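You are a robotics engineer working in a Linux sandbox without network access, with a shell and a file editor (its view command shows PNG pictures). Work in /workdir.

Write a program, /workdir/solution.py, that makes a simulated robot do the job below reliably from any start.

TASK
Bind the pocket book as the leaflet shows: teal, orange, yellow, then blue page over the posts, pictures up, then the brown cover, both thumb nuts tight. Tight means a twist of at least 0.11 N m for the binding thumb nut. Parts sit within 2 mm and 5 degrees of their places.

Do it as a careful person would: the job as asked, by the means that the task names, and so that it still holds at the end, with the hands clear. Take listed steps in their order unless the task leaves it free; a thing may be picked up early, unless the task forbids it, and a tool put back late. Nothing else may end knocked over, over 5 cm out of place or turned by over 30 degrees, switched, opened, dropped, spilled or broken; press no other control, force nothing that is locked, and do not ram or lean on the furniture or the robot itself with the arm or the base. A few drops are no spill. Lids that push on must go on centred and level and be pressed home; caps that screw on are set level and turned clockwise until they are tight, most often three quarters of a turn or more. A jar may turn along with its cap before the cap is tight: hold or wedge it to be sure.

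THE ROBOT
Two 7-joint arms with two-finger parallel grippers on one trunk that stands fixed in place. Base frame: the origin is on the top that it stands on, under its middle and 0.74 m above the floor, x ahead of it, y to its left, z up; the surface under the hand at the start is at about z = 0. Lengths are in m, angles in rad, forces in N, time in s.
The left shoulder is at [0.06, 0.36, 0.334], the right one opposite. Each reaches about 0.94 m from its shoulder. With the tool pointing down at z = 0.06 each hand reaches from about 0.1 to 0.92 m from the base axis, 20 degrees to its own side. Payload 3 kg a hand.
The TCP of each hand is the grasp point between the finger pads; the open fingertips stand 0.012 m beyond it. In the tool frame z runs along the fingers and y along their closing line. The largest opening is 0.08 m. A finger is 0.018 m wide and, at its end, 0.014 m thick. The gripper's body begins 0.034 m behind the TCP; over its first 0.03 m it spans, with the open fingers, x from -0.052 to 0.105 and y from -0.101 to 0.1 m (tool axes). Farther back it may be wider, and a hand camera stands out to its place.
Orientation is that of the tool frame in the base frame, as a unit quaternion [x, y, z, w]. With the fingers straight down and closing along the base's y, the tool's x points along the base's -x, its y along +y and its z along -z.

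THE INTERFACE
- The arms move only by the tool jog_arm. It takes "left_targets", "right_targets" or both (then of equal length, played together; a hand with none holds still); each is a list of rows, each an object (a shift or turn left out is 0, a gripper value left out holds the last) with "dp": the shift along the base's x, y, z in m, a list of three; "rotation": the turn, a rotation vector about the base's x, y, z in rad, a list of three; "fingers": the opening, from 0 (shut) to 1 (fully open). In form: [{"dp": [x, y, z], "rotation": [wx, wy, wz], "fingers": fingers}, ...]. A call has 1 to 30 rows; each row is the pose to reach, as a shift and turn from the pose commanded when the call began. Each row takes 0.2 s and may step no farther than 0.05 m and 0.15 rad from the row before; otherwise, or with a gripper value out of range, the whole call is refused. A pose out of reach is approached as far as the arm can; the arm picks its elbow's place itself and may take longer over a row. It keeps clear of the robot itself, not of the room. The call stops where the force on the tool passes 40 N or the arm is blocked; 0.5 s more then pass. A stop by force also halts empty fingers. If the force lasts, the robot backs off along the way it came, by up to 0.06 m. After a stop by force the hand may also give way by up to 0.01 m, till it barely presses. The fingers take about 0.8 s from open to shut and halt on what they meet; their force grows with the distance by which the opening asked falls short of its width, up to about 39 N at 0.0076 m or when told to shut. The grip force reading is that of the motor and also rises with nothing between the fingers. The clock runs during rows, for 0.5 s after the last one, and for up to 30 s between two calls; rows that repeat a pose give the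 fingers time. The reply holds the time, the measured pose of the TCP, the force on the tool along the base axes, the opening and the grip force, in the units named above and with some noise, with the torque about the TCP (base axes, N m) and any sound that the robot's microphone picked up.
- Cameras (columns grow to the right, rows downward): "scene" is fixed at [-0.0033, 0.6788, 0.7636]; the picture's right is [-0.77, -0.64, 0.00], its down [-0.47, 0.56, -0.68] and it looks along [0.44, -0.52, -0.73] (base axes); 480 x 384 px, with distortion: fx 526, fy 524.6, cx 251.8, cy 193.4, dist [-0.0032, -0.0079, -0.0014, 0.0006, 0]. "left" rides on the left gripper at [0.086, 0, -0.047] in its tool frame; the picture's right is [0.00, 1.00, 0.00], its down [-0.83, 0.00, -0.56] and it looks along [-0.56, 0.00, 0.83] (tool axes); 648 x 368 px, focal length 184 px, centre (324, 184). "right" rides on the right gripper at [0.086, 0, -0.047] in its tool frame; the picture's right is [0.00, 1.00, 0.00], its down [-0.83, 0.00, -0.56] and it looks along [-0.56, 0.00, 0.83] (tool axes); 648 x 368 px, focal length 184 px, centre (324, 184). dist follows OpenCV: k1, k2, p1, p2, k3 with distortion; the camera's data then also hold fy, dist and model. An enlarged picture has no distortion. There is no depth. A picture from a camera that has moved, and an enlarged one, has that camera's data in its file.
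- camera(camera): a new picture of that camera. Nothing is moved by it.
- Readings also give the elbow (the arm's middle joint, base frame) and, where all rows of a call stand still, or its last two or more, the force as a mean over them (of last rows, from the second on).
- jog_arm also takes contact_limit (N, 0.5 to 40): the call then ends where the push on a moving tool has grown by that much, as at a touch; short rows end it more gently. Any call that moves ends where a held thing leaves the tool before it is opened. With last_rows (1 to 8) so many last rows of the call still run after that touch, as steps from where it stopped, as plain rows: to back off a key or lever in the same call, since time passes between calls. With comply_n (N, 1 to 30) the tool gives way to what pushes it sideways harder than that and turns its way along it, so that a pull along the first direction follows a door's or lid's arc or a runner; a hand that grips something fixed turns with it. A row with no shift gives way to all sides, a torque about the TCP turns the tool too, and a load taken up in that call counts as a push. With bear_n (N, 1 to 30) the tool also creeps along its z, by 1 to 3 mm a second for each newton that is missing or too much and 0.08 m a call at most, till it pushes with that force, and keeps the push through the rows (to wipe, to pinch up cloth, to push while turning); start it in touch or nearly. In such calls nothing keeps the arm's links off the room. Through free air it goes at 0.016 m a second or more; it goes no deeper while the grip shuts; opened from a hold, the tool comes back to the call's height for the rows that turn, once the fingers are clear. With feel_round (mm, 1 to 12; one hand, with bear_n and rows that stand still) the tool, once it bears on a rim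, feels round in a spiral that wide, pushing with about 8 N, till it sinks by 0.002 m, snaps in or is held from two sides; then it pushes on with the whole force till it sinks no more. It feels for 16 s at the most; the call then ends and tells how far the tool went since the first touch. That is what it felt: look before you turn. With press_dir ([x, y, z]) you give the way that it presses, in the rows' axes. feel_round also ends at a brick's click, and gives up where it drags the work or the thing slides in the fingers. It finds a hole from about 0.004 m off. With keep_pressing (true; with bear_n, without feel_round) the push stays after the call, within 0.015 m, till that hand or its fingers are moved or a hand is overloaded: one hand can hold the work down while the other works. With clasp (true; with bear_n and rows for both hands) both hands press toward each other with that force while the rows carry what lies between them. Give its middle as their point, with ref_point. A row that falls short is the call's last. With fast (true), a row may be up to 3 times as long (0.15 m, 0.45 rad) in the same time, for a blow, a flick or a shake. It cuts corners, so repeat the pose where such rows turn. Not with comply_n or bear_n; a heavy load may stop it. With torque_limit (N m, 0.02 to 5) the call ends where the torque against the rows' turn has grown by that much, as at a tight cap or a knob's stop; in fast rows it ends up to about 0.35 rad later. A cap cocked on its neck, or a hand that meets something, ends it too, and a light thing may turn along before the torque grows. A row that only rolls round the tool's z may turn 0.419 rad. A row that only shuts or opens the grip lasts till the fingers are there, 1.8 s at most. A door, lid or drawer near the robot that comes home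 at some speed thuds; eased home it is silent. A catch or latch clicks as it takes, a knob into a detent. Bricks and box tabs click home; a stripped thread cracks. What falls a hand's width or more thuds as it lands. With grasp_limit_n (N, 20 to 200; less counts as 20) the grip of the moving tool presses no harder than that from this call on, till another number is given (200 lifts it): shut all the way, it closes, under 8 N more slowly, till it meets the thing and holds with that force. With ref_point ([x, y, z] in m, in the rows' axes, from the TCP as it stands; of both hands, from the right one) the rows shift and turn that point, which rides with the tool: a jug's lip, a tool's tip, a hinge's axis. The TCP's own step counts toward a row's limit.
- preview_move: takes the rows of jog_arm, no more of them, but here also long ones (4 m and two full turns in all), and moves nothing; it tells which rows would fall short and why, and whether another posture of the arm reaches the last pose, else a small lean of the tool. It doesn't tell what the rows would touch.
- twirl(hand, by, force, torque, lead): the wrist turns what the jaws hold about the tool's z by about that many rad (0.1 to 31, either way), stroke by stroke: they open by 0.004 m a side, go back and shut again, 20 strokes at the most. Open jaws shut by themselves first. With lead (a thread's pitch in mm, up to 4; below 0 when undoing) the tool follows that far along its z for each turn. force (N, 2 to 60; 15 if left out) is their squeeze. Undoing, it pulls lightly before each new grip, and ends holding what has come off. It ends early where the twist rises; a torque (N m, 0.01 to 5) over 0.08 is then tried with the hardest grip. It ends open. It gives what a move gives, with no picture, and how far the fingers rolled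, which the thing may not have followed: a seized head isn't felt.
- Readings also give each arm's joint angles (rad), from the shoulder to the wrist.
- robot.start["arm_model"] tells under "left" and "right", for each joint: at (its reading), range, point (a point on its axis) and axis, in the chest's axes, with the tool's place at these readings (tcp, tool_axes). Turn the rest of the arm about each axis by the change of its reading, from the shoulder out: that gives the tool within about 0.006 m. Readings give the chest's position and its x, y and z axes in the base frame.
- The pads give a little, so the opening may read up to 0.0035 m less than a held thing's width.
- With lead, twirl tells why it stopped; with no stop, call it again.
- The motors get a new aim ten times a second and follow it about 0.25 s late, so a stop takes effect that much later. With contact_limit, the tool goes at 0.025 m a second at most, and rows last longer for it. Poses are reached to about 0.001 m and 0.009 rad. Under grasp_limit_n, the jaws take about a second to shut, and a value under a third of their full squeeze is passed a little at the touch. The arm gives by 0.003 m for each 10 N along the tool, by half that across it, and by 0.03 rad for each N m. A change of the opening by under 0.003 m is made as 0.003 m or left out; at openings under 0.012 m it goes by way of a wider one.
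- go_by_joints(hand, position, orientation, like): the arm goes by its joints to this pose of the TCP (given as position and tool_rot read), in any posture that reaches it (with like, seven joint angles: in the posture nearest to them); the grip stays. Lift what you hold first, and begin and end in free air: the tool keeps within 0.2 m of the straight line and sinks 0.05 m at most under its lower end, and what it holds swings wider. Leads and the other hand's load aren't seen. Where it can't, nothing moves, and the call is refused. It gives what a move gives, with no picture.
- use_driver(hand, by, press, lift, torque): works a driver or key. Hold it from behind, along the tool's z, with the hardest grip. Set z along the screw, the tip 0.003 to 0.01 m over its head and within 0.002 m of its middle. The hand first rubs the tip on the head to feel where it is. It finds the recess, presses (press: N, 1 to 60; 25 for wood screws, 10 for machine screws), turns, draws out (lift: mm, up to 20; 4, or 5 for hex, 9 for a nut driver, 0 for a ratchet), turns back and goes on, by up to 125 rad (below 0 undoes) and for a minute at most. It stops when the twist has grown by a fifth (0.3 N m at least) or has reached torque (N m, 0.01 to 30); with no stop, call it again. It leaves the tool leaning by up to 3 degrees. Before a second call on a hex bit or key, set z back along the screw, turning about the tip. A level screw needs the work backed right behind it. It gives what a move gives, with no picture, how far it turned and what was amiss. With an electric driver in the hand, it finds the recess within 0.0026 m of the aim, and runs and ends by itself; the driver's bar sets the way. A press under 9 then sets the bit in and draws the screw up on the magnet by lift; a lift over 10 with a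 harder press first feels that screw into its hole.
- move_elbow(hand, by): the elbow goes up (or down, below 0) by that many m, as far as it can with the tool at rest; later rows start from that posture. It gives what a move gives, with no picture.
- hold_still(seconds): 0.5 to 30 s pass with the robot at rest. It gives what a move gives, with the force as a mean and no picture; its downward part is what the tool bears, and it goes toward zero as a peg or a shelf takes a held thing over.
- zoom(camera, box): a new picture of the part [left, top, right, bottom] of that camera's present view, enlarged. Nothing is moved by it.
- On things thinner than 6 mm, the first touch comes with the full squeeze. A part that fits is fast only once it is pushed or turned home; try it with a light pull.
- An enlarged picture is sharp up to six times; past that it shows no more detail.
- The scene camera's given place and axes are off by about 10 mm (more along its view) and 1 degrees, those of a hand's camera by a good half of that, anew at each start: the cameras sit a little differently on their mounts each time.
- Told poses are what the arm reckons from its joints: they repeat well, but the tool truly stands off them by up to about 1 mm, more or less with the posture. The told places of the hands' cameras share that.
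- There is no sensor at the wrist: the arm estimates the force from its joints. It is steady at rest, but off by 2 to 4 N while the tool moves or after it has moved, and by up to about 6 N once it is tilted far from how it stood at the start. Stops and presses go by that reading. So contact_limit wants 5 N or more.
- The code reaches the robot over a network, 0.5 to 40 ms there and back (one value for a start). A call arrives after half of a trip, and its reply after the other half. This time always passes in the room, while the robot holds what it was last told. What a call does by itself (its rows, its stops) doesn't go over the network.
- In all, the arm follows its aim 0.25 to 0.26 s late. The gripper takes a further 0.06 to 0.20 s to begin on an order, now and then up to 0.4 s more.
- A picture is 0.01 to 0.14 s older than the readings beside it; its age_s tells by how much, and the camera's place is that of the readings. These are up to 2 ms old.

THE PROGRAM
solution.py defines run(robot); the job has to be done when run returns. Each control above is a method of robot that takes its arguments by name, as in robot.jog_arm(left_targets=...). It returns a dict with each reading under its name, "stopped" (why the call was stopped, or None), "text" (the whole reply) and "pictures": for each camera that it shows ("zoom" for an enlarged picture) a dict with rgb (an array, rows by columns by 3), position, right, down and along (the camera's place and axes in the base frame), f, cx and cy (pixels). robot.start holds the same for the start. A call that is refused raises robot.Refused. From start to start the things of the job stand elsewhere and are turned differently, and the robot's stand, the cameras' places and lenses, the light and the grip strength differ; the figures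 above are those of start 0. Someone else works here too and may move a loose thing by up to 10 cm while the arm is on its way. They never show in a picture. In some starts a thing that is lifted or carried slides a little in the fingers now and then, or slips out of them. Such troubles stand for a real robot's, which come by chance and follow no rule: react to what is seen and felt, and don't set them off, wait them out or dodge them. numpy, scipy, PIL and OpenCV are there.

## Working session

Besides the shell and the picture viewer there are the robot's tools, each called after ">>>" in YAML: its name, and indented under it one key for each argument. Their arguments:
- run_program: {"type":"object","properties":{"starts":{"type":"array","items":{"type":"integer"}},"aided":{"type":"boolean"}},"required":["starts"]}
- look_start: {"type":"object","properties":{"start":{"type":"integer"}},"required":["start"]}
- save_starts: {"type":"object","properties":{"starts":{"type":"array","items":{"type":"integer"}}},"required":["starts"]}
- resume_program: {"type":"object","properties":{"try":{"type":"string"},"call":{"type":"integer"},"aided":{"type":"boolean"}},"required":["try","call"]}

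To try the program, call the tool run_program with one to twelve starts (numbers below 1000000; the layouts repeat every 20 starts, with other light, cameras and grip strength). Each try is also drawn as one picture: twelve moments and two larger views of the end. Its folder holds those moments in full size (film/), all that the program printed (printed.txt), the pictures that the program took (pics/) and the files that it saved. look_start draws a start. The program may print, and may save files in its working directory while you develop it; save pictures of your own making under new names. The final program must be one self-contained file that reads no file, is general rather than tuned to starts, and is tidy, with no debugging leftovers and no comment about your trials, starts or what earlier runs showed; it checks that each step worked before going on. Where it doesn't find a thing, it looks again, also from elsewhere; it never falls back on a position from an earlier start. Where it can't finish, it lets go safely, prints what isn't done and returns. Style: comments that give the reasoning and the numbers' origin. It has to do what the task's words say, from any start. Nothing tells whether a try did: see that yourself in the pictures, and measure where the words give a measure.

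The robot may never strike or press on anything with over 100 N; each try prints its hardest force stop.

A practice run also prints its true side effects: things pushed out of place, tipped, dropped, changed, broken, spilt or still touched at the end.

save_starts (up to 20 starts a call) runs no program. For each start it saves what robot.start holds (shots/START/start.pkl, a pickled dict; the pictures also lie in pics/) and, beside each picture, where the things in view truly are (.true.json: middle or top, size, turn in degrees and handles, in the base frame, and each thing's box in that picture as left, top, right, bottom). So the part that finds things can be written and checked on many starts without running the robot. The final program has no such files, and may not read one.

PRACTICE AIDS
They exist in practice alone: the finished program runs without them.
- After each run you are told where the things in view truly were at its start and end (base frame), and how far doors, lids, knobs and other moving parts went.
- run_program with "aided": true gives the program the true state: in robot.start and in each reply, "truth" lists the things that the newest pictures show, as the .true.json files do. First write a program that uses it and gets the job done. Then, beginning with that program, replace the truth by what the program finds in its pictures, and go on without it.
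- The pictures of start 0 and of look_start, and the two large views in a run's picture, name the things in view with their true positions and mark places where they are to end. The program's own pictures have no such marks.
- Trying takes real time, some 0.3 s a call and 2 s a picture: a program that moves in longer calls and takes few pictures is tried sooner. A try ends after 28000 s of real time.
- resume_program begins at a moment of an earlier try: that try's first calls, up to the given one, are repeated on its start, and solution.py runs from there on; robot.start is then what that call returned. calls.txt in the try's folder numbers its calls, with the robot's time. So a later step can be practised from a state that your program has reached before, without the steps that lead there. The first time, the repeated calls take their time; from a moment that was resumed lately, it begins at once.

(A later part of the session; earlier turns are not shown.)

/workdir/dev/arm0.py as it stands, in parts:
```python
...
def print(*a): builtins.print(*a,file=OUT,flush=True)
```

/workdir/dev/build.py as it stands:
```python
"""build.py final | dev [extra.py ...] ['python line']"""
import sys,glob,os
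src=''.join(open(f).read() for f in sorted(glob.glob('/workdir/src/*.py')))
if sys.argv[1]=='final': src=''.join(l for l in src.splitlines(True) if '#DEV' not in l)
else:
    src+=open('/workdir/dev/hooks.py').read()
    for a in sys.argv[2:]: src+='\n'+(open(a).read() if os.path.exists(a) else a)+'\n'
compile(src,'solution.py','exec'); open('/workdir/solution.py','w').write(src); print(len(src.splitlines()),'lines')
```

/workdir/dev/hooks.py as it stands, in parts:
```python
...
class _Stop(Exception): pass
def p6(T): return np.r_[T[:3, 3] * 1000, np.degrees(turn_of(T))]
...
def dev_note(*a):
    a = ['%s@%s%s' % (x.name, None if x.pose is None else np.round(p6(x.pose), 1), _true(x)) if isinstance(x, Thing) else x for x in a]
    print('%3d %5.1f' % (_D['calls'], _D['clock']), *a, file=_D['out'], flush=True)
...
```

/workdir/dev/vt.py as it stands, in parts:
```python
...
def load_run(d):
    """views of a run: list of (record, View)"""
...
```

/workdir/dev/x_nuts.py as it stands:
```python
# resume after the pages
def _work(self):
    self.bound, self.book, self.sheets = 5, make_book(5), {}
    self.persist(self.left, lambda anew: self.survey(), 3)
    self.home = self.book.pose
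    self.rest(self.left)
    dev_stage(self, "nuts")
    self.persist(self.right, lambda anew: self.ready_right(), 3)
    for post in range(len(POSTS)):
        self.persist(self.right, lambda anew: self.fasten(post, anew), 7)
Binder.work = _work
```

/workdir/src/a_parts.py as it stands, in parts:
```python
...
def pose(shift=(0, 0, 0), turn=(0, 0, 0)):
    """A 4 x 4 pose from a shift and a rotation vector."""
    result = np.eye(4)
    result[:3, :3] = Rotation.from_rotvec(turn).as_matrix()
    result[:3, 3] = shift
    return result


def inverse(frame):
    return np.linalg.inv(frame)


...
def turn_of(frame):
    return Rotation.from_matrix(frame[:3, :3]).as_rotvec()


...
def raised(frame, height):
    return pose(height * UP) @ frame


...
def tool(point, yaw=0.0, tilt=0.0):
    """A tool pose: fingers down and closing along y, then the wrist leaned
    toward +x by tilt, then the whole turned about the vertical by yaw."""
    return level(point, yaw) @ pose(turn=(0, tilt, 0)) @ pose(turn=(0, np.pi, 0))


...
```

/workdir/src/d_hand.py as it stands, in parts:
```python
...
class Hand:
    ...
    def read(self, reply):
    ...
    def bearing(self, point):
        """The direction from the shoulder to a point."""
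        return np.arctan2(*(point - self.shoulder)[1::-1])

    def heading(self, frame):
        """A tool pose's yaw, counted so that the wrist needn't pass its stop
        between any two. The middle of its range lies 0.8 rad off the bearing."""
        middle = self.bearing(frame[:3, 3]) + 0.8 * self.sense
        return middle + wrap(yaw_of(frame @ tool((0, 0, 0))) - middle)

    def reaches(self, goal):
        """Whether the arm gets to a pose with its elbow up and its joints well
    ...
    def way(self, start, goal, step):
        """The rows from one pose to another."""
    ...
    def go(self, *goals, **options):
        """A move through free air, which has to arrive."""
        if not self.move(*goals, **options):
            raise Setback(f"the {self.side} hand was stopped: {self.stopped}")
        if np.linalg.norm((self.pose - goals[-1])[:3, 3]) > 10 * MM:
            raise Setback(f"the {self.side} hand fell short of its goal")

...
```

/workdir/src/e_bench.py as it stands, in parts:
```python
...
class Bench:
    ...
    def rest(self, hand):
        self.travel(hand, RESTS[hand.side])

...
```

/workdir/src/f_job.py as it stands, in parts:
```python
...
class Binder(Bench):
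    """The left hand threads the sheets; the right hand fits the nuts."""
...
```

```bash
cd /workdir; ls runs | tr '\n' ' '; echo; cut -c1-170 runs/021_start9/dbg.txt | head -90
```

```text
002_start0 003_start0 004_start0 005_start0 006_start0 007_start1 007_start12 007_start15 007_start17 007_start18 007_start19 007_start6 007_start7 008_start10 008_start13 008_start3 008_start9 009_start9 010_start9 011_start9 012_start9 013_start9 014_start9 015_start9 016_start9 017_start9 018_start9 019_start9 020_start9 021_start9 022_start9 023_start9 024_start3 024_start9 025_start0 025_start1 025_start17 025_start9 
right at [281.7 141.7  57.7] err [ 0.3  -0.29  0.7 ] [-0.26 -1.88  1.88] F [-1.1 -1.4 -1.9] Tq [0.22, -0.16, 0.07] w 0.0336 0.0 None t 224.8
left at [393.9 120.2  96.4] err [-0.1 -0.8  0.4] [-3.44 -0.5   3.01] F [-1.3 -1.4  4.3] Tq [0.2, -0.4, -0.12] w 0.08 0.1 None t 227.2
left at [373.4 121.1  36. ] err [-0.6  0.1  0. ] [-3.44 -0.5   3.01] F [-1.4 -0.7  3. ] Tq [0.24, -0.33, -0.26] w 0.08 0.0 None t 230.5
left at [373.4 121.   35.9] err [-0.6  0.  -0.1] [-3.44 -0.5   3.01] F [-1.49 -0.73  2.95] Tq [0.24, -0.33, -0.26] w 0.0593 18.6 None t 232.6
0 shut z 57.5 F [-1.   -1.39 -1.28] Tq -0.03 w 0.0209 rel 172 book -91 holder [ 0.47  0.07  0.01 -0.03]
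   -0.4 z 57.5 F [ 1.4 -1.1  0.2] Tq -0.06 w 0.0209 rel 132 book -91 holder [ 0.5   0.43  0.   -0.05]
   open z 57.5 F [ 1.02 -1.14  0.05] Tq -0.03 w 0.034 rel 132 book -91 holder [ 0.58  0.55  0.02 -0.08]
1 shut z 56.7 F [ 0.03  0.01 -1.91] Tq -0.11 w 0.0207 rel 131 book -91 holder [ 0.61  0.05  0.03 -0.05]
   -0.4 z 56.6 F [ 0.7 -0.3 -0.6] Tq -0.11 w 0.0207 rel 91 book -91 holder [ 0.3   0.43  0.01 -0.06]
   open z 56.5 F [ 1.01 -0.35 -0.77] Tq -0.08 w 0.0338 rel 91 book -91 holder [ 0.36  0.4   0.02 -0.06]
2 shut z 57.1 F [-1.82 -0.22 -1.6 ] Tq -0.05 w 0.0207 rel 91 book -91 holder [ 0.58 -0.14  0.03 -0.03]
   0.15 z 57.1 F [-1.  -0.9 -0.5] Tq  0.07 w 0.0207 rel 82 book -91 holder [ 0.6  -0.37  0.03 -0.01]
   0 z 57.0 F [-1.5 -0.9 -0.1] Tq -0.07 w 0.0207 rel 74 book -91 holder [ 0.4  -0.37  0.03 -0.  ]
   -0.15 z 57.1 F [ 0.5  0.3 -1.8] Tq -0.15 w 0.0207 rel 65 book -91 holder [ 0.4  -0.17  0.03 -0.02]
   -0.3 z 57.1 F [-0.2 -0.4 -2. ] Tq -0.17 w 0.0207 rel 57 book -91 holder [ 0.6   0.03  0.03 -0.05]
   -0.45 z 57.1 F [ 0.1 -1.5 -2. ] Tq -0.06 w 0.0207 rel 48 book -91 holder [ 0.4   0.13  0.04 -0.06]
   open z 57.0 F [-0.04 -1.24 -2.21] Tq -0.04 w 0.0336 rel 48 book -91 holder [ 0.44  0.01  0.03 -0.04]
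3 shut z 56.6 F [-0.14 -0.8  -0.74] Tq -0.19 w 0.0209 rel 48 book -91 holder [ 0.5  -0.07  0.03 -0.03]
   0.15 z 56.6 F [-2.1 -2.7 -1. ] Tq -0.02 w 0.0209 rel 39 book -91 holder [ 0.5  -0.17  0.01 -0.01]
   0 z 56.6 F [-0.9 -1.1 -1.3] Tq  0.05 w 0.0209 rel 31 book -91 holder [ 0.3  -0.07  0.01 -0.01]
   -0.15 z 56.8 F [-0.7 -0.9 -0.8] Tq -0.05 w 0.0209 rel 23 book -92 holder [ 0.5  -0.07  0.02 -0.02]
   -0.3 z 56.8 F [-0.9 -2.1 -1. ] Tq -0.05 w 0.0209 rel 15 book -92 holder [ 0.5  -0.07  0.   -0.  ]
   -0.45 z 56.8 F [-1.3 -0.5 -1.5] Tq -0.07 w 0.0209 rel 6 book -92 holder [ 0.7   0.13  0.03 -0.06]
   open z 56.7 F [-0.89 -0.9  -1.5 ] Tq -0.03 w 0.034 rel 6 book -92 holder [ 0.54  0.04  0.01 -0.03]
4 shut z 57.2 F [-0.79  0.52 -3.68] Tq -0.06 w 0.0207 rel 5 book -91 holder [ 0.78 -0.7   0.    0.05]
   0.15 z 57.2 F [-0.7 -0.1 -1.1] Tq -0.11 w 0.0207 rel 357 book -92 holder [ 0.9  -0.87  0.    0.06]
   0 z 57.4 F [ 0.6 -0.9 -2.8] Tq -0.29 w 0.0207 rel 349 book -92 holder [ 0.8  -0.77 -0.01  0.06]
   -0.15 z 57.4 F [ 0.3 -1.2 -1.8] Tq -0.11 w 0.0207 rel 340 book -92 holder [ 0.8  -0.77 -0.01  0.06]
   -0.3 z 57.3 F [ 0.1 -1.9 -1.6] Tq  0.00 w 0.0207 rel 331 book -92 holder [ 0.7  -0.57  0.01  0.03]
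   -0.45 z 57.3 F [ 0.9 -0.7 -2.1] Tq -0.09 w 0.0207 rel 323 book -92 holder [ 0.8  -0.57  0.    0.03]
   open z 57.3 F [ 0.79 -0.53 -2.27] Tq -0.07 w 0.0336 rel 323 book -92 holder [ 0.76 -0.54  0.01  0.02]
5 shut z 57.4 F [ 0.12  0.   -2.42] Tq -0.17 w 0.0209 rel 321 book -91 holder [ 0.52 -0.51  0.    0.04]
   0.15 z 57.4 F [-0.8 -0.4 -1.8] Tq -0.10 w 0.0209 rel 314 book -92 holder [ 0.4  -0.17  0.01 -0.  ]
   0 z 57.3 F [ 0.2 -1.2 -1.4] Tq -0.23 w 0.0209 rel 305 book -92 holder [ 0.3  -0.07  0.01 -0.01]
   -0.15 z 57.2 F [ 0.4 -0.9 -1.6] Tq -0.28 w 0.0209 rel 296 book -92 holder [ 0.4   0.13  0.02 -0.04]
   -0.3 z 57.4 F [-0.7 -1.  -0.5] Tq  0.08 w 0.0209 rel 288 book -92 holder [ 0.4   0.03  0.   -0.01]
   -0.45 z 57.4 F [-0.7 -1.1 -0.6] Tq  0.02 w 0.0209 rel 279 book -92 holder [ 0.2  -0.07  0.    0.  ]
   open z 57.4 F [-0.91 -1.01 -0.88] Tq  0.03 w 0.034 rel 279 book -92 holder [ 0.18  0.1   0.01 -0.02]
6 shut z 57.0 F [-0.23 -0.5  -1.14] Tq -0.07 w 0.0207 rel 279 book -92 holder [ 0.54 -0.21  0.01 -0.  ]
   0.15 z 57.0 F [-0.4 -1.3 -1.9] Tq -0.07 w 0.0207 rel 270 book -92 holder [ 0.6  -0.07  0.01 -0.02]
   0 z 56.8 F [-1.3 -1.2 -0.4] Tq -0.08 w 0.0207 rel 262 book -92 holder [ 0.6   0.03  0.01 -0.03]
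   -0.15 z 56.8 F [-1.  -2.2 -0.7] Tq -0.05 w 0.0207 rel 253 book -92 holder [ 0.5  -0.17  0.    0.  ]
   -0.3 z 56.8 F [-1.1 -2.  -0.4] Tq -0.10 w 0.0207 rel 245 book -92 holder [ 0.7  -0.17  0.    0.  ]
   -0.45 z 56.8 F [-0.6 -0.4 -2.4] Tq -0.05 w 0.0207 rel 236 book -92 holder [ 0.7  -0.07  0.   -0.01]
   open z 56.7 F [-0.5  -0.45 -2.65] Tq -0.01 w 0.0338 rel 236 book -92 holder [ 0.62  0.    0.01 -0.02]
7 shut z 57.2 F [ 0.35 -0.54 -2.73] Tq -0.20 w 0.0209 rel 236 book -92 holder [ 0.58 -0.07  0.1  -0.11]
   0.15 z 57.2 F [-0.7 -1.3 -1.9] Tq -0.15 w 0.0209 rel 227 book -92 holder [ 0.9   0.53  0.07 -0.14]
   0 z 57.2 F [ 1.5 -0.6 -1.9] Tq -0.05 w 0.0209 rel 219 book -92 holder [ 0.4   0.83  0.07 -0.15]
   -0.15 z 57.2 F [ 0.  -0.7 -1.6] Tq  0.02 w 0.0209 rel 211 book -92 holder [ 0.7   0.73  0.03 -0.11]
   -0.3 z 57.2 F [ 1.1 -0.6 -3.2] Tq  0.04 w 0.0209 rel 202 book -92 holder [ 0.5   0.83  0.05 -0.14]
   -0.45 z 57.2 F [ 0.2 -0.6 -1.5] Tq  0.11 w 0.0209 rel 193 book -92 holder [ 0.4   0.53  0.01 -0.07]
   open z 57.1 F [-0.09 -0.84 -1.55] Tq  0.05 w 0.0338 rel 193 book -92 holder [ 0.45  0.79  0.05 -0.13]
8 shut z 56.5 F [ 0.49 -1.16 -1.06] Tq -0.20 w 0.0209 rel 193 book -92 holder [ 0.46  1.06  0.07 -0.18]
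   0.15 z 56.5 F [ 1.5 -0.5 -0.8] Tq  0.04 w 0.0209 rel 185 book -92 holder [ 0.6   1.43  0.   -0.14]
   0 z 56.5 F [-0.4 -0.7 -1.5] Tq -0.02 w 0.0209 rel 177 book -92 holder [ 0.3   0.83  0.08 -0.16]
   -0.15 z 56.5 F [ 0.4  0.9 -1.3] Tq  0.08 w 0.0209 rel 168 book -92 holder [-0.2  -0.67  0.14 -0.07]
   -0.3 z 56.7 F [-0.9  0.8 -1.2] Tq  0.03 w 0.0209 rel 160 book -92 holder [-0.1  -0.17 -0.01  0.03]
   -0.45 z 56.7 F [ 0.1 -1.3 -0.7] Tq  0.16 w 0.0209 rel 151 book -92 holder [-0.9   0.33  0.04 -0.05]
   open z 57.4 F [-0.14 -0.67 -0.81] Tq -0.12 w 0.0338 rel 151 book -92 holder [-1.32  0.89  0.13 -0.18]
9 shut z 56.5 F [0.91 0.82 0.22] Tq -0.09 w 0.0207 rel 152 book -92 holder [-1.16  1.07  0.3  -0.37]
   0.15 z 56.6 F [-2.1 -0.1 -0.9] Tq  0.23 w 0.0207 rel 149 book -92 holder [ 0.6  -0.77 -0.1   0.16]
   0 z 56.6 F [-0.1  0.3 -0.4] Tq  0.13 w 0.0207 rel 141 book -92 holder [ 0.6  -1.27 -0.04  0.14]
   -0.15 z 56.7 F [-1.5  2.6 -0.7] Tq  0.15 w 0.0207 rel 134 book -92 holder [-0.2  -2.57 -0.18  0.42]
   -0.3 z 56.6 F [-0.3  0.2  0.4] Tq  0.12 w 0.0209 rel 134 book -92 holder [-0.8  -2.07 -0.08  0.29]
   -0.45 z 56.6 F [ 0.8 -0.6 -0.2] Tq -0.02 w 0.0209 rel 133 book -92 holder [-0.6  -1.67 -0.14  0.31]
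   open z 56.5 F [ 1.04 -0.3  -0.29] Tq -0.08 w 0.0338 rel 134 book -92 holder [-0.71 -1.68 -0.07  0.24]
10 shut z 57.0 F [-0.15 -0.91 -2.13] Tq -0.03 w 0.0209 rel 134 book -92 holder [-0.69 -1.17 -0.03  0.15]
   0.15 z 57.0 F [-2.   0.2 -2.1] Tq  0.04 w 0.0209 rel 133 book -92 holder [ 0.8  -2.97 -0.21  0.47]
   0 z 57.0 F [-1.9 -1.2 -2.5] Tq -0.16 w 0.0207 rel 133 book -92 holder [-0.4  -1.87 -0.18  0.36]
   -0.15 z 57.0 F [-0.7  0.8 -1.5] Tq  0.25 w 0.0207 rel 133 book -92 holder [-1.2  -3.57 -0.28  0.63]
   -0.3 z 57.1 F [ 1.3 -0.3 -1.1] Tq  0.03 w 0.0209 rel 132 book -92 holder [-1.3  -2.67 -0.18  0.45]
   -0.45 z 57.0 F [-0.8  0.7 -0.4] Tq  0.05 w 0.0209 rel 132 book -92 holder [-1.1  -2.97 -0.12  0.41]
   open z 57.0 F [-1.21  0.71 -0.3 ] Tq -0.05 w 0.0338 rel 132 book -92 holder [-0.73 -2.56 -0.13  0.38]
phase 1
11 shut z 54.7 F [ 0.03  1.33 -2.86] Tq -0.23 w 0.0209 rel 132 book -92 holder [-0.55 -2.02  0.    0.2 ]
   0.15 z 54.6 F [ 0.3  1.  -1.5] Tq  0.04 w 0.0212 rel 132 book -92 holder [-1.4  -3.87 -0.26  0.64]
   0 z 54.6 F [-1.2  0.1 -1.1] Tq -0.22 w 0.0207 rel 132 book -92 holder [-0.6  -2.57 -0.16  0.41]
   -0.15 z 54.6 F [ 0.   0.9 -1.1] Tq  0.23 w 0.0207 rel 131 book -92 holder [-0.1  -3.87 -0.3   0.66]
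   -0.3 z 54.6 F [-1.5  0.2 -2.5] Tq  0.10 w 0.0209 rel 131 book -92 holder [ 2.4  -2.97 -0.17  0.39]
   -0.45 z 54.5 F [-0.7  0.2 -0.2] Tq -0.01 w 0.0209 rel 131 book -92 holder [ 1.3  -1.77 -0.14  0.28]
   open z 54.5 F [-0.13  0.59 -1.57] Tq -0.10 w 0.034 rel 131 book -92 holder [ 1.3  -1.17 -0.11  0.19]
phase 2
12 shut z 54.7 F [-1.09 -0.26 -2.5 ] Tq -0.09 w 0.0207 rel 131 book -92 holder [ 1.13 -0.93 -0.07  0.13]
   0.15 z 54.6 F [-1.8 -0.1 -2.4] Tq -0.05 w 0.0212 rel 130 book -92 holder [ 0.9  -1.77 -0.25  0.39]
   0 z 54.6 F [-1.3  0.8 -1.1] Tq  0.07 w 0.0207 rel 130 book -92 holder [ 1.   -1.17 -0.19  0.28]
   -0.15 z 54.7 F [ 1.3 -2.1 -1.3] Tq  0.06 w 0.0207 rel 130 book -92 holder [ 1.1  -0.87 -0.19  0.25]
   -0.3 z 54.7 F [ 0.1 -0.5 -1.2] Tq  0.14 w 0.0209 rel 130 book -92 holder [ 1.7  -1.37 -0.16  0.25]
   -0.45 z 54.7 F [ 1.8 -0.6 -0.6] Tq  0.11 w 0.0212 rel 129 book -92 holder [ 1.7  -0.67 -0.3   0.33]
   open z 54.6 F [ 1.61 -1.13 -1.33] Tq -0.06 w 0.034 rel 130 book -92 holder [ 1.29 -0.35 -0.12  0.12]
```

```bash
cd /workdir; sed -n '/ratchet 1 /,/ratchet 4 /p' runs/025_start17/dbg.txt | cut -c1-200; cut -c1-170 runs/023_start9/dbg.txt | head -40
```

```text
253 343.2 ratchet 1 gap -0.49 push 5.8 spun 0.004 rel 337 nz 46 book -1
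257 347.6 book 0.76 moved [-0.1  -0.67 -0.41 -0.11 -0.13  0.13] book@[270.8 171.6  18.5  -0.1  -0.2  -1.5] err[-2.3 -0.3 -0.8] yaw -1.5 tilt 0/0
257 347.6 track 0.79 moved [ 0.23  0.14 -0.39  0.75 -0.14 -0.  ] nut@[232.2 188.3  37.6  -1.1  -1.2 115.6] err[-3.   0.3 -1.4] tilt 1/0
261 351.1 book 0.92 moved [-0.89 -0.39  0.22  0.03  0.   -0.92] book@[267.6 166.9  18.7  -0.1  -0.2  -9.3] err[-2.5 -0.1 -0.6] yaw -1.3 tilt 0/0
261 351.1 ratchet 2 gap -0.91 push 8.6 spun 0.136 rel 330 nz 46 book -8
265 355.0 book 0.81 moved [ 0.11 -1.13 -0.13 -0.36  0.16 -1.25] book@[271.  171.2  18.6  -0.4  -0.   -2.9] err[-2.   0.3 -0.7] yaw -1.9 tilt 0/0
265 355.0 track 0.73 moved [-0.33  0.42 -0.31 -0.43  0.03 -0.  ] nut@[232.6 188.4  37.4  -1.4  -1.1 114.3] err[-2.6  0.4 -1.6] tilt 2/0
268 357.7 book 0.88 moved [-0.09  0.74  0.05  0.38  0.01 -0.45] book@[270.9 171.9  18.6  -0.   -0.   -3.3] err[-2.1 -0.1 -0.7] yaw -1.3 tilt 0/0
268 357.7 ratchet 3 gap -1.21 push 5.9 spun 0.008 rel 330 nz 46 book -2
272 362.0 book 0.78 moved [ 0.45 -1.39 -0.69 -0.61  0.08 -0.48] book@[271.3 170.9  17.9  -0.6   0.1  -2.1] err[-1.7 -0.9 -1.4] yaw -2.1 tilt 1/0
272 362.0 track 0.77 moved [ 0.34 -0.01  0.51 -0.05 -0.22 -0.  ] nut@[232.6 188.   37.2  -1.3  -1.  115. ] err[-2.6 -0.  -1.8] tilt 1/0
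275 364.9 book 0.91 moved [ 0.24  1.22  0.54  0.42 -0.41  0.25] book@[266.7 163.3  18.5  -0.2  -0.3 -15.6] err[-1.4  0.4 -0.8] yaw -1.6 tilt 0/0
275 364.9 ratchet 4 gap -0.71 push 6.7 spun 0.236 rel 329 nz 46 book -14
y0 -2.0809794457652284 [0.36 0.14 0.05] 0.0338
run p [358.1 140.4  57.4] F [ 0.3 -2.8  4.1] Tq -0.15 rel 265 book -91
0 0.005 0.3 N 9.9 -> 10.6 p [357.8 142.3  57.3] F [0.  0.  8.9] Tq -0.04 rel 254 book -95
1 0.005 0.3 N 12.0 -> 10.7 p [358.6 140.6  58. ] F [ 0.3 -1.2  9.3] Tq -0.13 rel 238 book -92
2 0.005 0.3 N 11.5 -> 6.6 p [358.5 141.7  56.7] F [ 0.6 -0.8  5.9] Tq  0.16 rel 237 book -96
3 0.0065 0.3 N 15.8 -> 10.7 p [357.7 141.7  56.4] F [0.  6.  7.6] Tq -0.10 rel 233 book -99
4 0.0065 0.3 N 16.1 -> 11.9 p [358.5 141.7  56.3] F [-0.2  0.2  9.7] Tq  0.06 rel 231 book -93
5 0.0065 0.3 N 13.3 -> 10.2 p [358.3 141.2  55.9] F [-3.2 -4.2  9.3] Tq -0.08 rel 231 book -92
6 0.0065 0.3 N 13.7 -> 11.9 p [359.1 141.6  56.4] F [ 1.  -0.2 10.1] Tq  0.02 rel 231 book -99
7 0.008 0.3 N 18.1 -> 12.0 p [358.4 141.4  55.3] F [-2.7 -1.8 11.1] Tq  0.07 rel 229 book -91
8 0.008 0.3 N 15.7 -> 10.8 p [358.7 141.   54.9] F [-2.  -1.8  9.6] Tq -0.16 rel 230 book -92
9 0.008 0.3 N 17.9 -> 12.4 p [358.3 141.9  55.8] F [ 0.9  0.1 11.4] Tq -0.06 rel 225 book -92
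10 0.008 0.15 N 17.8 -> 11.5 p [358.6 141.4  55.9] F [-1.7  0.7  9.1] Tq -0.03 rel 226 book -92
11 0.008 0.15 N 17.8 -> 16.1 p [358.3 141.   56.4] F [ 0.3 -3.3 13.1] Tq  0.12 rel 225 book -91
12 0.008 0.15 N 18.0 -> 16.8 p [358.6 141.   56.2] F [-1.5 -3.7 14.4] Tq -0.08 rel 225 book -91
p [358.6 141.   56.2] F [-0.46 -0.87 -0.71] Tq -0.10 rel 225 book -91
```

```bash
cd /workdir; grep -n -B2 -A1 'passed its limit' runs/025_start1/dbg.txt | cut -c1-260; grep -n '   move' runs/025_start1/dbg.txt runs/025_start0/dbg.txt | cut -c1-200; sed -n '/^ 8[0-9] /,/^10[0-9] .*seated/p' runs/025_start0/dbg.txt | cut -c1-170 | tail -12; sed -n '/^334 /,/^39[0-9] /p' runs/025_start0/dbg.txt | cut -c1-200
```

```text
runs/025_start1/dbg.txt:82:126 168.5    move right at [ 444.8  -117.8    21.3   -89.81  155.86    0.  ] miss [0.06 0.13 4.74] F [ 0.6 -2.3  0.6] stopped in row 5 (right hand): the force on the tool ch
runs/025_start1/dbg.txt:91:148 195.4    move right at [ 444.5  -116.9    21.5   -89.89  155.68   -0.18] miss [-0.11  0.86  5.1 ] F [ 1.6 -0.3  0.9] stopped in row 4 (right hand): the force on the tool
runs/025_start1/dbg.txt:100:170 221.8    move right at [ 444.9  -117.2    21.4   -90.02  155.61    0.18] miss [0.11 0.5  5.17] F [-0.9  1.5  0.3] stopped in row 5 (right hand): the force on the tool c
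runs/025_start1/dbg.txt:109:192 247.7    move right at [ 445.   -117.5    21.2   -90.14  155.81    0.36] miss [0.37 0.38 4.97] F [ 0.6 -0.3  0. ] stopped in row 4 (right hand): the force on the tool c
runs/025_start1/dbg.txt:118:214 274.8    move right at [ 444.8  -117.8    21.    -90.02  155.61    0.18] miss [0.14 0.19 4.7 ] F [ 0.4 -1.2  0.8] stopped in row 4 (right hand): the force on the tool c
runs/025_start1/dbg.txt:127:236 301.2    move right at [ 444.7  -117.9    21.3    89.81 -155.86   -0.  ] miss [0.02 0.08 4.83] F [0.8 0.1 0.8] stopped in row 5 (right hand): the force on the tool chan
runs/025_start1/dbg.txt:136:258 327.3    move right at [ 445.   -117.9    21.6   -89.83  155.59    0.  ] miss [0.15 0.05 5.08] F [ 0.5 -1.6  2.1] stopped in row 4 (right hand): the force on the tool c
runs/025_start0/dbg.txt:65: 88 112.1    move left at [ 333.9   124.7    69.9    -0.15 -145.7     0.61] miss [-0.55 -0.49 -0.13] F [ 0.1  0.3 -1.7] stopped in row 4 (left hand): the held thing left the
runs/025_start0/dbg.txt:97:155 211.0    move right at [282.6  140.9   61.3  163.44  75.42  -0.18] miss [ 0.55 -0.29  2.1 ] F [-2.3 -0.2  0.4] stopped in row 7 (right hand): the force on the tool chang
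runs/025_start0/dbg.txt:230:365 489.6    move right at [357.5  141.9   62.7  167.58  65.7   -0.54] miss [ 0.41 -0.15  5.14] F [ 0.2 -0.7  0. ] stopped in row 6 (right hand): the force on the tool chan
runs/025_start0/dbg.txt:236:370 493.8    move right at [ 356.8   142.1    62.6  -167.77  -64.91   -0.18] miss [-0.2   0.12  4.95] F [ 0.3 -0.2  0.5] stopped in row 5 (right hand): the force on the too
runs/025_start0/dbg.txt:242:375 497.9    move right at [356.7  142.2   62.6  167.58  65.7    0.18] miss [-0.35  0.43  4.75] F [ 0.2  1.6 -0.8] stopped in row 4 (right hand): the force on the tool chan
 81 103.3 track 0.93 moved [ 1.02 -2.01  2.11  0.5  -0.06 -0.36] brown@[320.1 227.1  16.4  -0.2   0.1   0.2] err[ 0.2  0.1 -0.6] yaw 0.2 tilt 0/0
 81 103.3 grip [  14.      0.     11.99   -0.   -145.62   -0.  ] 0.066 at [ 334.16  227.22   28.41    0.17 -145.54    0.29]
 84 106.8 track 0.93 moved [-0.03 -0.2   0.07  0.38 -0.02 -0.02] brown@[320.1 226.9  16.5   0.2   0.1   0.2] err[ 0.1 -0.1 -0.5] yaw 0.2 tilt 0/0
 87 110.3 book 0.63 moved [ 0.27 -0.08 -0.78  0.69 -0.02 -0.12] book@[320.1 124.9  18.6   0.7   0.3  -0. ] err[ 0.2 -0.3 -0.7] yaw -0.0 tilt 1/0
 88 112.1    move left at [ 333.9   124.7    69.9    -0.15 -145.7     0.61] miss [-0.55 -0.49 -0.13] F [ 0.1  0.3 -1.7] stopped in row 4 (left hand): the held thing left 
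 88 112.1 SETBACK the left hand was stopped: stopped in row 4 (left hand): the held thing left the tool; the commanded pose is now the measured one
 98 122.0 spot brown [0.98, 0.8]
 98 122.0 nuts [(1.62, [0.4, -0.148, 0.008]), (1.58, [0.311, -0.173, 0.008]), (0.74, [0.584, 0.159, 0.0]), (0.65, [0.552, 0.201, 0.0])]
102 129.5 found 0.91 brown@[319.7 127.2  41.9   2.5   6.3  -2.4] err[-0.1  0.1 -0.2] yaw 0.6 tilt 7/7
102 129.5 seated? 3.58 [11.4  3. ] 0.118
334 437.9 found 0.84 nut@[ 308.8 -174.     8.5   -1.4    0.5    0.1] err[-0.1 -0.8 -0.5] tilt 1/0
336 441.7 track 0.82 moved [ 1.1  -0.04 -1.1  -0.59  0.6  -0.  ] nut@[ 309.9 -174.     7.4   -0.6    0.6   -0. ] err[ 1.  -1.  -1.6] tilt 1/0
338 446.0 track 0.83 moved [ 0.21 -0.31 -0.63  0.32  0.76  0.  ] nut@[ 310.2 -174.4    6.7    0.3    0.8    0. ] err[ 1.3 -1.4 -2.3] tilt 1/0
340 451.4 track 0.83 moved [ 0.16 -0.28 -0.27  0.21  0.77  0.  ] nut@[ 310.3 -174.6    6.5    0.2    0.8    0. ] err[ 1.4 -1.7 -2.5] tilt 1/0
340 451.4 grip [   2.11   -0.57   19.78  -22.01 -167.18   -2.21] 0.038 at [ 312.69 -175.26   26.22  -21.91 -166.4    -2.35]
343 454.8 track 0.86 moved [ 0.49  0.19  0.62 -0.45  0.17 -0.  ] nut@[ 310.8 -174.4    7.1   -0.2    0.9    0. ] err[ 1.9 -1.4 -1.9] tilt 1/0
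345 457.0 stand [ 430.34 -234.78    1.25   -0.51    0.11    4.92] 0.2
353 470.3 found 0.82 nut@[ 428.8 -235.    -1.    -0.2   -0.4   -0. ] err[ 0.8 -1.  -1. ] tilt 0/0
355 473.3 track 0.86 moved [ 0.72 -0.94 -0.99  0.22 -0.44  0.  ] nut@[ 429.6 -235.9   -2.     0.2   -0.4    0. ] err[ 1.5 -2.  -2. ] tilt 0/0
355 473.3 grip [ -0.     0.    18.    46.59 173.87  -0.  ] 0.038 at [ 429.41 -236.     16.01   46.49  173.51    0.52]
358 476.6 track 0.87 moved [ 0.05 -0.44  0.94 -0.01  0.32 -0.  ] nut@[ 429.6 -236.4   -1.     0.2   -0.1    0. ] err[ 1.6 -2.4 -1. ] tilt 0/0
362 486.2 track 0.81 moved [0.2  0.6  0.2  0.21 0.97 0.  ] nut@[ 358.4  140.3   60.2    1.9    0.7 -107.7] err[-1.7 -1.9 -0.8] tilt 2/1
362 486.2 held nut [  -0.18    0.62   16.85  -46.22 -172.4    -0.06] 0.031
363 486.2 book 0.79 moved [-0.16  1.18  0.24  0.57 -0.09  0.01] book@[319.  125.5  19.2   0.4  -0.3  -0.7] err[-0.1 -0.6 -0.1] yaw -0.7 tilt 0/0
363 486.2 posts [ 0.22  0.38 -0.04 -0.36  0.31  0.17] [319.22 125.85  19.2    0.     0.    -0.57]
365 489.6    move right at [357.5  141.9   62.7  167.58  65.7   -0.54] miss [ 0.41 -0.15  5.14] F [ 0.2 -0.7  0. ] stopped in row 6 (right hand): the force on the tool changed by as much as was asked;
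365 489.6 offered 0.86 stopped in row 6 (right hand): the force on the tool changed by as much as was asked; the commanded pose now lies on the row's line, as far along as the tool got
367 490.7 track 0.82 moved [-0.21 -0.08 -0.22  0.15  0.13  0.  ] nut@[ 357.5  142.    60.3    1.5    0.7 -107.2] err[-1.6 -2.1 -0.7] tilt 1/0
367 490.7 held nut [  -0.03    0.45   17.06  -46.18 -172.24    0.11] 0.024
368 490.7 book 0.79 moved [-0.06  0.14 -0.12  0.05  0.04 -0.01] book@[318.9 125.6  19.1   0.4  -0.3  -0.7] err[-0.1 -0.5 -0.2] yaw -0.7 tilt 0/0
368 490.7 posts [ 0.18  0.39 -0.04 -0.41  0.27  0.19] [319.13 126.01  19.09   0.     0.    -0.56]
370 493.8    move right at [ 356.8   142.1    62.6  -167.77  -64.91   -0.18] miss [-0.2   0.12  4.95] F [ 0.3 -0.2  0.5] stopped in row 5 (right hand): the force on the tool changed by as much as was 
370 493.8 offered 1.05 stopped in row 5 (right hand): the force on the tool changed by as much as was asked; the commanded pose now lies on the row's line, as far along as the tool got
372 494.9 track 0.81 moved [-0.17 -0.08 -0.04  0.11 -0.16  0.  ] nut@[ 357.3  141.7   60.3    1.9    0.5 -107.7] err[-1.9 -1.5 -0.7] tilt 2/1
372 494.9 held nut [   0.08    0.29   17.1   -46.21 -172.37    0.35] 0.03
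373 494.9 book 0.79 moved [ 0.04 -0.02  0.16 -0.04  0.01  0.  ] book@[319.  125.6  19.3   0.4  -0.3  -0.7] err[-0.1 -0.5 -0. ] yaw -0.7 tilt 0/0
373 494.9 posts [ 0.17  0.39 -0.03 -0.38  0.26  0.19] [319.15 125.98  19.25   0.     0.    -0.56]
375 497.9    move right at [356.7  142.2   62.6  167.58  65.7    0.18] miss [-0.35  0.43  4.75] F [ 0.2  1.6 -0.8] stopped in row 4 (right hand): the force on the tool changed by as much as was asked;
375 497.9 offered 1.25 stopped in row 4 (right hand): the force on the tool changed by as much as was asked; the commanded pose now lies on the row's line, as far along as the tool got
377 500.0 stand [377.09 261.45  10.22  -0.04   0.2  -95.13] -0.03
385 511.0 found 0.83 nut@[378.5 262.4   8.5   1.4  -2.5  -0. ] err[-0.9 -0.8 -0.5] tilt 3/0
387 512.8 track 0.86 moved [-1.56  0.06 -1.01  0.02 -1.67 -0.  ] nut@[376.9 262.5   7.5   0.   -1.7  -0. ] err[-2.3 -0.5 -1.5] tilt 2/0
387 512.8 grip [   0.   -0.   18. -180.    0.    0.] 0.038 at [ 376.37  262.45   25.49 -179.96    0.     -2.63]
390 516.4 track 0.87 moved [-0.53  0.05  0.58  0.    0.38  0.  ] nut@[376.3 262.5   8.1   0.   -1.3  -0. ] err[-2.8 -0.5 -0.9] tilt 1/0
```

```bash
cd /workdir
cat runs/025_start1/printed.txt | tail -5; grep -v -E 'jog_arm$|zoom$' runs/025_start1/calls.txt | head
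cat > dev/x1.py <<'E'
def _work(self):
    L,R=self.left,self.right
    for h in (L,R): h.go(raised(h.aim,0.06))
    self.rest(R); self.rest(L)
    rb=R.robot
    def rows(h,goal):
        w=h.way(h.aim,goal,0.04)
        return [{"dp": (row[:3, 3] - h.aim[:3, 3]).tolist(),"rotation": turn_of(row @ inverse(h.aim)).tolist()} for row in w]
    def state(tag):
        r=rb.hold_still(seconds=0.5); dev_note(tag,p6(R.pose),np.array(r['right_joint angles']),np.array(r['right_elbow'])); return r
    state('rest')
    p=np.array([.2345,.189,.12])
    for yaw in (2.85,2.3,1.5,0.7,0,-0.7,-1.1,-1.45,0,2.85):
        R.go(tool(p,R.bearing(p)+yaw)); state('roll %.2f'%yaw)
    r=rb.move_elbow(hand='right',by=0.1); dev_note(r['text'][:300]); state('up')
    R.go(tool(p,R.bearing(p)))
    state('mid')
    g=pose((.236,.201,.126),np.radians((171.64,-27.37,31.08)))
    dev_note(R.reaches(g), R.heading(g), R.bearing(g[:3,3]))
    t=rows(R,g); r=rb.preview_move(right_targets=t); dev_note('PREVIEW',{k:v for k,v in r.items() if k!='pictures'})
    r=rb.jog_arm(right_targets=t); R.read(r); dev_note(r['text']); state('short')
    R.aim=R.pose.copy(); R.go(raised(R.aim,0.05)); state('raised')
    r=rb.move_elbow(hand='right',by=0.1); dev_note(r['text'][:300]); state('up')
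    raise _Stop()
Binder.work=_work
E
python3 dev/build.py dev dev/x1.py
```

```text
Setback: a finger met something beside the nut
Setback: a finger met something beside the nut
Setback: a finger met something beside the nut
Setback: a finger met something beside the nut
Stopped: 7 tries failed. Not on the posts: nothing. Nuts not tight: 2.
1599 lines
```

>>> run_program:
  starts: [17]
  aided: true

```text
start 17: the program ran to its end; ended at 49 s after 37 calls; force stops 0; side effects: none; picture: runs/026_start17/film.png
truly, at the start (base frame, m): back cover with posts middle [0.272, 0.172, 0.033], turned -90.0 degrees; teal tabbed page middle [0.273, 0.354, 0.019], turned -90.0 degrees; orange tabbed page middle [0.271, -0.018, 0.019], turned -90.0 degrees; yellow tabbed page middle [0.273, 0.438, 0.019], turned -90.0 degrees; blue tabbed page middle [0.271, 0.066, 0.019], turned -90.0 degrees; brown front cover middle [0.272, 0.274, 0.019], turned -90.0 degrees; binding thumb nut middle [0.249, -0.128, 0.016], turned 165.0 degrees; binding thumb nut middle [0.383, -0.093, 0.011], turned -87.0 degrees; binding leaflet middle [0.577, 0.167, 0.133], turned -91.0 degrees; binding project board middle [0.272, 0.172, 0.01], turned -90.0 degrees
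truly, at the end (base frame, m): back cover with posts middle [0.272, 0.172, 0.033], turned -90.0 degrees; teal tabbed page middle [0.273, 0.354, 0.019], turned -90.0 degrees; orange tabbed page middle [0.271, -0.018, 0.019], turned -90.0 degrees; yellow tabbed page middle [0.273, 0.438, 0.019], turned -90.0 degrees; blue tabbed page middle [0.271, 0.066, 0.019], turned -90.0 degrees; brown front cover middle [0.272, 0.274, 0.019], turned -90.0 degrees; binding thumb nut middle [0.249, -0.128, 0.016], turned 165.0 degrees; binding project board middle [0.272, 0.172, 0.01], turned -90.0 degrees; binding leaflet middle [0.577, 0.167, 0.133], turned -91.0 degrees; art brush middle [0.582, 0.84, 0.125], turned -175.0 degrees
```

```bash
cd /workdir; cut -c1-900 runs/026_start17/dbg.txt
```

```text
  5   7.6 rest [ 449.9 -300.   449.4    0.   180.     0. ] [ 0.34 -0.53 -0.15  2.29 -0.08  1.38  0.23] [-0.02 -0.4   0.65]
  8  16.0 roll 2.85 [ 234.6   189.    120.   -159.27  -83.86   -0.  ] [ 1.2   0.4   0.06  2.13 -0.04  0.61 -2.82] [ 0.13 -0.17  0.59]
 10  18.1 roll 2.30 [ 234.7   189.3   120.   -175.95  -37.42    0.18] [ 1.31  0.4  -0.05  2.13  0.04  0.62 -2.33] [ 0.11 -0.17  0.59]
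 12  20.2 roll 1.50 [ 234.8   189.2   119.8  -176.71   33.65    0.36] [ 1.46  0.41 -0.19  2.13  0.14  0.62 -1.6 ] [ 0.1  -0.16  0.59]
 14  22.4 roll 0.70 [ 234.5   188.1   120.3   149.29 -100.36   -0.18] [ 1.6   0.42 -0.33  2.12  0.23  0.63 -0.86] [ 0.08 -0.16  0.59]
 16  24.5 roll 0.00 [ 234.3   189.4   120.3   106.37 -145.07   -0.18] [ 1.72  0.45 -0.46  2.12  0.33  0.65 -0.23] [ 0.07 -0.15  0.59]
 18  26.6 roll -0.70 [ 234.8   188.9   120.2    50.4  -172.8    -0.54] [ 1.84  0.48 -0.58  2.11  0.43  0.66  0.41] [ 0.05 -0.15  0.58]
 20  28.5 roll -1.10 [ 234.5   189.    120.2    14.73 -179.05   -0.36] [ 1.89  0.5  -0.63  2.11  0.48  0.68  0.77] [ 0.04 -0.15  0.58]
 22  30.4 roll -1.45 [ 234.1   189.1   120.    -16.71 -178.99   -0.36] [ 1.92  0.5  -0.66  2.11  0.5   0.68  1.11] [ 0.04 -0.15  0.58]
 24  33.0 roll 0.00 [ 234.3   189.    119.9  -106.1   145.12    0.  ] [ 1.67  0.43 -0.4   2.12  0.28  0.63 -0.18] [ 0.07 -0.16  0.59]
 26  36.1 roll 2.85 [ 234.5   189.3   119.6  -158.78  -84.06   -0.  ] [ 1.16  0.4   0.1   2.13 -0.06  0.61 -2.81] [ 0.13 -0.17  0.59]
 27  36.9 clock: 36.9
left_position: [0.3605, 0.5002, 0.3299]
left_tool_rot: [-0.001, 0.955, -0.002, -0.297]
left_contact_force: [-0.6, 0.4, 0.9]
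left_torque: [-0.07, 0.06, -0.01]
left_gripper_width: 0.08
left_grasp_force: 0.1
left_joint angles: [-0.162, -0.286, -0.15, 2.353, -0.204, 1.656, -0.248]
left_elbow
 28  37.9 up [ 234.5   189.3   119.6  -158.78  -84.06   -0.  ] [ 1.16  0.4   0.1   2.13 -0.06  0.61 -2.81] [ 0.13 -0.17  0.59]
 30  41.0 mid [ 234.2   189.3   120.1   106.03 -145.46   -0.36] [ 1.66  0.43 -0.4   2.12  0.28  0.63 -0.19] [ 0.07 -0.16  0.59]
 30  41.0 True 2.8253320145875933 1.266795387454752
 31  41.0 PREVIEW {'stopped': None, 'text': 'right hand would fall short: row 11, 12 (row 11: the arm would meet the other arm; short by 0.001 m and 0.14 rad; no clear posture reaches the last pose from here; it does with the tool turned by [0.227, -0.07, 0.087] rad about the base axes)', 'right hand would fall short': 'row 11, 12 (row 11: the arm would meet the other arm; short by 0.001 m and 0.14 rad; no clear posture reaches the last pose from here; it does with the tool turned by [0.227, -0.07, 0.087] rad about the base axes)', 'truth': [{'name': 'back cover with posts', 'centre': [0.272, 0.172, 0.033], 'size': [0.052, 0.12, 0.027], 'yaw': -90.0, 'tilt': 0, 'foot_top_z': [0.019, 0.047]}, {'name': 'teal tabbed page', 'centre': [0.273, 0.354, 0.019], 'size': [0.06, 0.12, 0.003], 'yaw': -90.0, 'tilt': 0, 'foot_top_z': [0.017, 0.02]}, {'name': 'orange tabbed page', 'centre': [0.271, -0.0
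 32  43.7 clock: 43.7
left_position: [0.3605, 0.5002, 0.3299]
left_tool_rot: [-0.001, 0.955, -0.002, -0.297]
left_contact_force: [-0.7, 0.4, 0.8]
left_torque: [-0.08, 0.04, 0.01]
left_gripper_width: 0.08
left_grasp_force: 0.0
left_joint angles: [-0.162, -0.286, -0.15, 2.353, -0.204, 1.656, -0.248]
left_elbow: [0.047, 0.3699, 0.6599]
right_position: [0.236, 0.1987, 0.1251]
right_tool_rot: [0.949, -0.28, 0.14, 0.045]
right_contact_force: [0.0, 0.5, -0.4]
right_torque: [0.01, -0.02, -0.15]
right_gripper_width: 0.08
right_grasp_force: 0.0
right_joint angles: [1.576, 0.469, -0.262, 2.004, -0.222, 0.801, -1.07]
right_elbow: [0.08, -0.146, 0.58]
right hand out of reach, approached as far as the arm can: row 11 (row 11: the arm would meet the other arm; short by 0.001 m and 0.14 rad)
right joints allow a turn about the tool's z of: [0.349, -2.793]
chest position: [-0.0, 0.0, 0.334]
chest axes: [[1.0, 0.0, 0.0], [0.0, 1.0, 0.0], [0.0, 0.0, 1.0]]
 33  44.8 short [236.   198.7  125.1  166.04 -48.99  24.5 ] [ 1.58  0.47 -0.26  2.   -0.22  0.8  -1.07] [ 0.08 -0.15  0.58]
 35  46.9 raised [235.6  198.8  175.5  165.95 -49.02  25.03] [ 1.58  0.38 -0.26  1.99 -0.24  0.9  -1.07] [ 0.08 -0.17  0.6 ]
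 36  47.7 clock: 47.7
left_position: [0.3605, 0.5001, 0.3299]
left_tool_rot: [0.0, 0.955, -0.001, -0.297]
left_contact_force: [-0.7, 0.5, 0.8]
left_torque: [-0.09, 0.05, 0.01]
left_gripper_width: 0.08
left_grasp_force: 0.0
left_joint angles: [-0.162, -0.286, -0.15, 2.353, -0.204, 1.656, -0.248]
left_elbow: [0
 37  48.7 up [235.6  198.8  175.5  165.95 -49.02  25.03] [ 1.58  0.38 -0.26  1.99 -0.24  0.9  -1.07] [ 0.08 -0.17  0.6 ]
 37  48.7 END elbows {'left': [array([0.05, 0.36, 0.66]), array([0.09, 0.37, 0.66])], 'right': [array([-0.02, -0.4 ,  0.58]), array([ 0.15, -0.15,  0.65])]} cpu 1
```

```bash
cd /workdir; python3 - <<'E'
import glob,json
for s in range(20):
    o={}
    for f in glob.glob('/workdir/shots/%d/pics/*.true.json'%s):
        T=json.load(open(f)); T=T if isinstance(T,list) else T.get('things',T)
        for t in T:
            if 'back' in t['name'] or 'nut' in t['name']: o[tuple(t['centre'][:2])]=t['name'][:4]+('' if t['tilt']<3 else ' tilt%d'%t['tilt'])
    print(s,sorted((v,k) for k,v in o.items()))
E
```

```text
0 [('back', (0.32, 0.125)), ('bind', (0.309, -0.173)), ('bind', (0.399, -0.151))]
1 [('back', (0.32, 0.175)), ('bind', (0.444, -0.12)), ('bind tilt51', (0.212, -0.032))]
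2 [('back', (0.322, 0.127)), ('bind', (0.262, -0.146)), ('bind', (0.418, -0.158))]
3 [('back', (0.32, 0.125)), ('bind', (0.23, 0.148)), ('bind', (0.474, -0.119))]
4 [('back', (0.27, 0.075)), ('bind', (0.18, -0.035)), ('bind', (0.422, -0.17))]
5 [('back', (0.32, 0.111)), ('bind', (0.26, -0.184)), ('bind', (0.418, -0.133))]
6 [('back', (0.27, 0.025)), ('bind', (0.156, -0.041)), ('bind', (0.356, -0.377))]
7 [('back', (0.32, 0.225)), ('bind', (0.227, 0.138)), ('bind', (0.37, -0.028))]
8 [('back', (0.27, 0.175)), ('bind', (0.243, -0.128)), ('bind', (0.432, -0.094))]
9 [('back', (0.32, 0.125)), ('bind', (0.204, 0.047)), ('bind', (0.379, -0.17))]
10 [('back', (0.32, 0.125)), ('bind', (0.224, -0.121)), ('bind', (0.343, -0.204))]
11 [('back', (0.32, 0.125)), ('bind', (0.429, -0.257))]
12 [('back', (0.27, 0.075)), ('bind', (0.153, 0.059)), ('bind', (0.351, -0.228))]
13 [('back', (0.32, 0.125)), ('bind', (0.392, -0.257))]
14 [('back', (0.32, 0.175)), ('bind', (0.202, -0.018)), ('bind', (0.357, -0.183))]
15 [('back', (0.32, 0.075)), ('bind', (0.261, -0.172)), ('bind tilt20', (0.429, -0.229))]
16 [('back', (0.32, 0.025)), ('bind', (0.204, -0.135)), ('bind', (0.318, -0.336))]
17 [('back', (0.272, 0.172)), ('bind', (0.249, -0.128)), ('bind tilt90', (0.383, -0.093))]
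18 [('back', (0.32, 0.175)), ('bind', (0.231, -0.013)), ('bind', (0.507, -0.078))]
19 [('back', (0.32, 0.125)), ('bind', (0.439, -0.203)), ('bind tilt39', (0.209, 0.126))]
```

```bash
cd /workdir; tail -62 runs/021_start9/solution.py | cut -c1-220; sed -n '188,200p' runs/025_start9/calls.txt
```

```text
            d=b[:3,3]-a[:3,3]; w=rotvec(b@inv(a))
            n=int(max(1,np.ceil(np.linalg.norm(d)/step),np.ceil(np.linalg.norm(w)/turn)))
            for i in range(1,n+1):
                T=pose(w=w*i/n)@a; T[:3,3]=a[:3,3]+d*i/n; rows.append(T)
            a=b
        rows+=[a]*hold
        for k in range(0,len(rows),30):
            part=rows[k:k+30]
            t=[dict(dp=(T[:3,3]-s.cmd[:3,3]).tolist(),rotation=rotvec(T@inv(s.cmd)).tolist()) for T in part]
            if fingers is not None: t[0]['fingers']=fingers
            s.read(s.robot.jog_arm(**{s.hand+'_targets':t},**kw))
            if s.r['stopped'] or 'bear_n' in kw:
                P=np.array([T[:3,3] for T in [s.cmd]+part]); 
                s.cmd=s.T.copy(); break
            s.cmd=part[-1].copy()
        if show or s.r['stopped']: print(s.hand,'at',s.T[:3,3]*1000,'err',(s.T[:3,3]-a[:3,3])*1000,rotvec(s.T@inv(a))*1000,'F',s.force,'Tq',s.r[s.hand+'_torque'],'w',s.width,s.r[s.hand+'_grasp_force'],s.r['stopped'],'t',
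        return s.r
    def shift(s,d,**kw): return s.move(pose(d)@s.cmd,**kw)
    def look(s,pt,rad,tag):
        q=(inv(s.T@MOUNT)@np.r_[pt,1])[:3]
        u=324+183.7*q[0]/q[2]; v=184+183.7*q[1]/q[2]; h=max(31,183.7*rad/q[2])
        box=[int(max(0,u-h)),int(max(0,v-h)),int(min(648,u+h)),int(min(368,v+h))]
        try: z=s.robot.zoom(camera=s.hand,box=box)
        except s.robot.Refused as e: print('refused',tag,box,e); return
        LOG.append((tag,s.hand,z['pictures']['zoom'],s.T.copy(),z.get('truth')))
    def snap(s,tag):
        z=s.robot.camera(camera=s.hand); LOG.append((tag,s.hand,z['pictures'][s.hand],s.T.copy(),z.get('truth')))
def truth(r,name): return [t for t in r['truth'] if name in t['name']]
import builtins
OUT=open('dbg.txt','w')
def print(*a): builtins.print(*a,file=OUT,flush=True)
def run(robot):
    R=Arm(robot,'right'); L=Arm(robot,'left')
    post=np.array([0.2824,0.1423,0.0])
    def nut(r): return min(truth(r,'nut'),key=lambda t:np.hypot(*(np.array(t['centre'])-post)[:2]))
    def wrench(r):
        F=np.array(r.get('left_mean force',r['left_contact_force'])); d=np.array(r['left_position'])-post
        return np.array([F[0],F[1],r['left_torque'][2],-(r['left_torque'][2]+d[0]*F[1]-d[1]*F[0])])
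    def st(A):
        r=A.r; n=nut(r); b=truth(r,'back')[0]
        return 'z %.1f F %s Tq %5.2f w %s rel %d book %d holder %s'%(A.T[2,3]*1000,A.force,r[A.hand+'_torque'][2],A.width,(n['yaw']-b['yaw'])%360,b['yaw'],wrench(r)-W0)
    def G(a,z,t):
        T=tool(post+[0,0,z],a,t); T[:2,3]-=0.007*T[:2,2]; return T
    R.move(G(0.3,0.057,-0.15),show=True)
    H=tool([0.374,0.121,0.036],-0.03,0.85)
    L.move(pose((0.02,0.1,0.1))@H,pose((0.02,0,0.06))@H,fingers=1,show=True)
    L.move(H,contact_limit=8,show=True)
    L.move(H,fingers=0,grasp_limit_n=20,show=True)
    R.read(robot.hold_still(seconds=1)); W0=wrench(R.r)
    last=None; still=0; z=0.057; t=-0.15; phase=0
    for k in range(16):
        R.move(R.cmd,fingers=0,grasp_limit_n=200); print(k,'shut',st(R)); r0=nut(R.r)['yaw']
        for a in ([-0.4] if k<2 else [0.15,0,-0.15,-0.3,-0.45]):
            R.move(*([G(b,z,t) for b in np.linspace(0.3,-0.4,6)[1:]] if k<2 else [G(a,z,t)]),turn=0.149 if k<2 else 0.16*0.9); print('  ',a,st(R))
        R.move(R.cmd,fingers=0.42); print('   open',st(R))
        if abs(nut(R.r)['yaw']-r0)<3:
            phase+=1
            if phase==1: z=0.0545
            if phase==2: t=-0.07
            if phase==3: break
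            print('phase',phase)
        R.move(G(0.3,z,t))
188 273.7 s zoom
189 276.8 s jog_arm
190 276.8 s zoom
191 278.8 s jog_arm
192 278.9 s zoom
193 280.8 s jog_arm
194 280.8 s zoom
195 282.8 s jog_arm
196 282.8 s zoom
197 284.8 s jog_arm
198 284.8 s zoom
199 287.2 s jog_arm
200 288.3 s jog_arm
```

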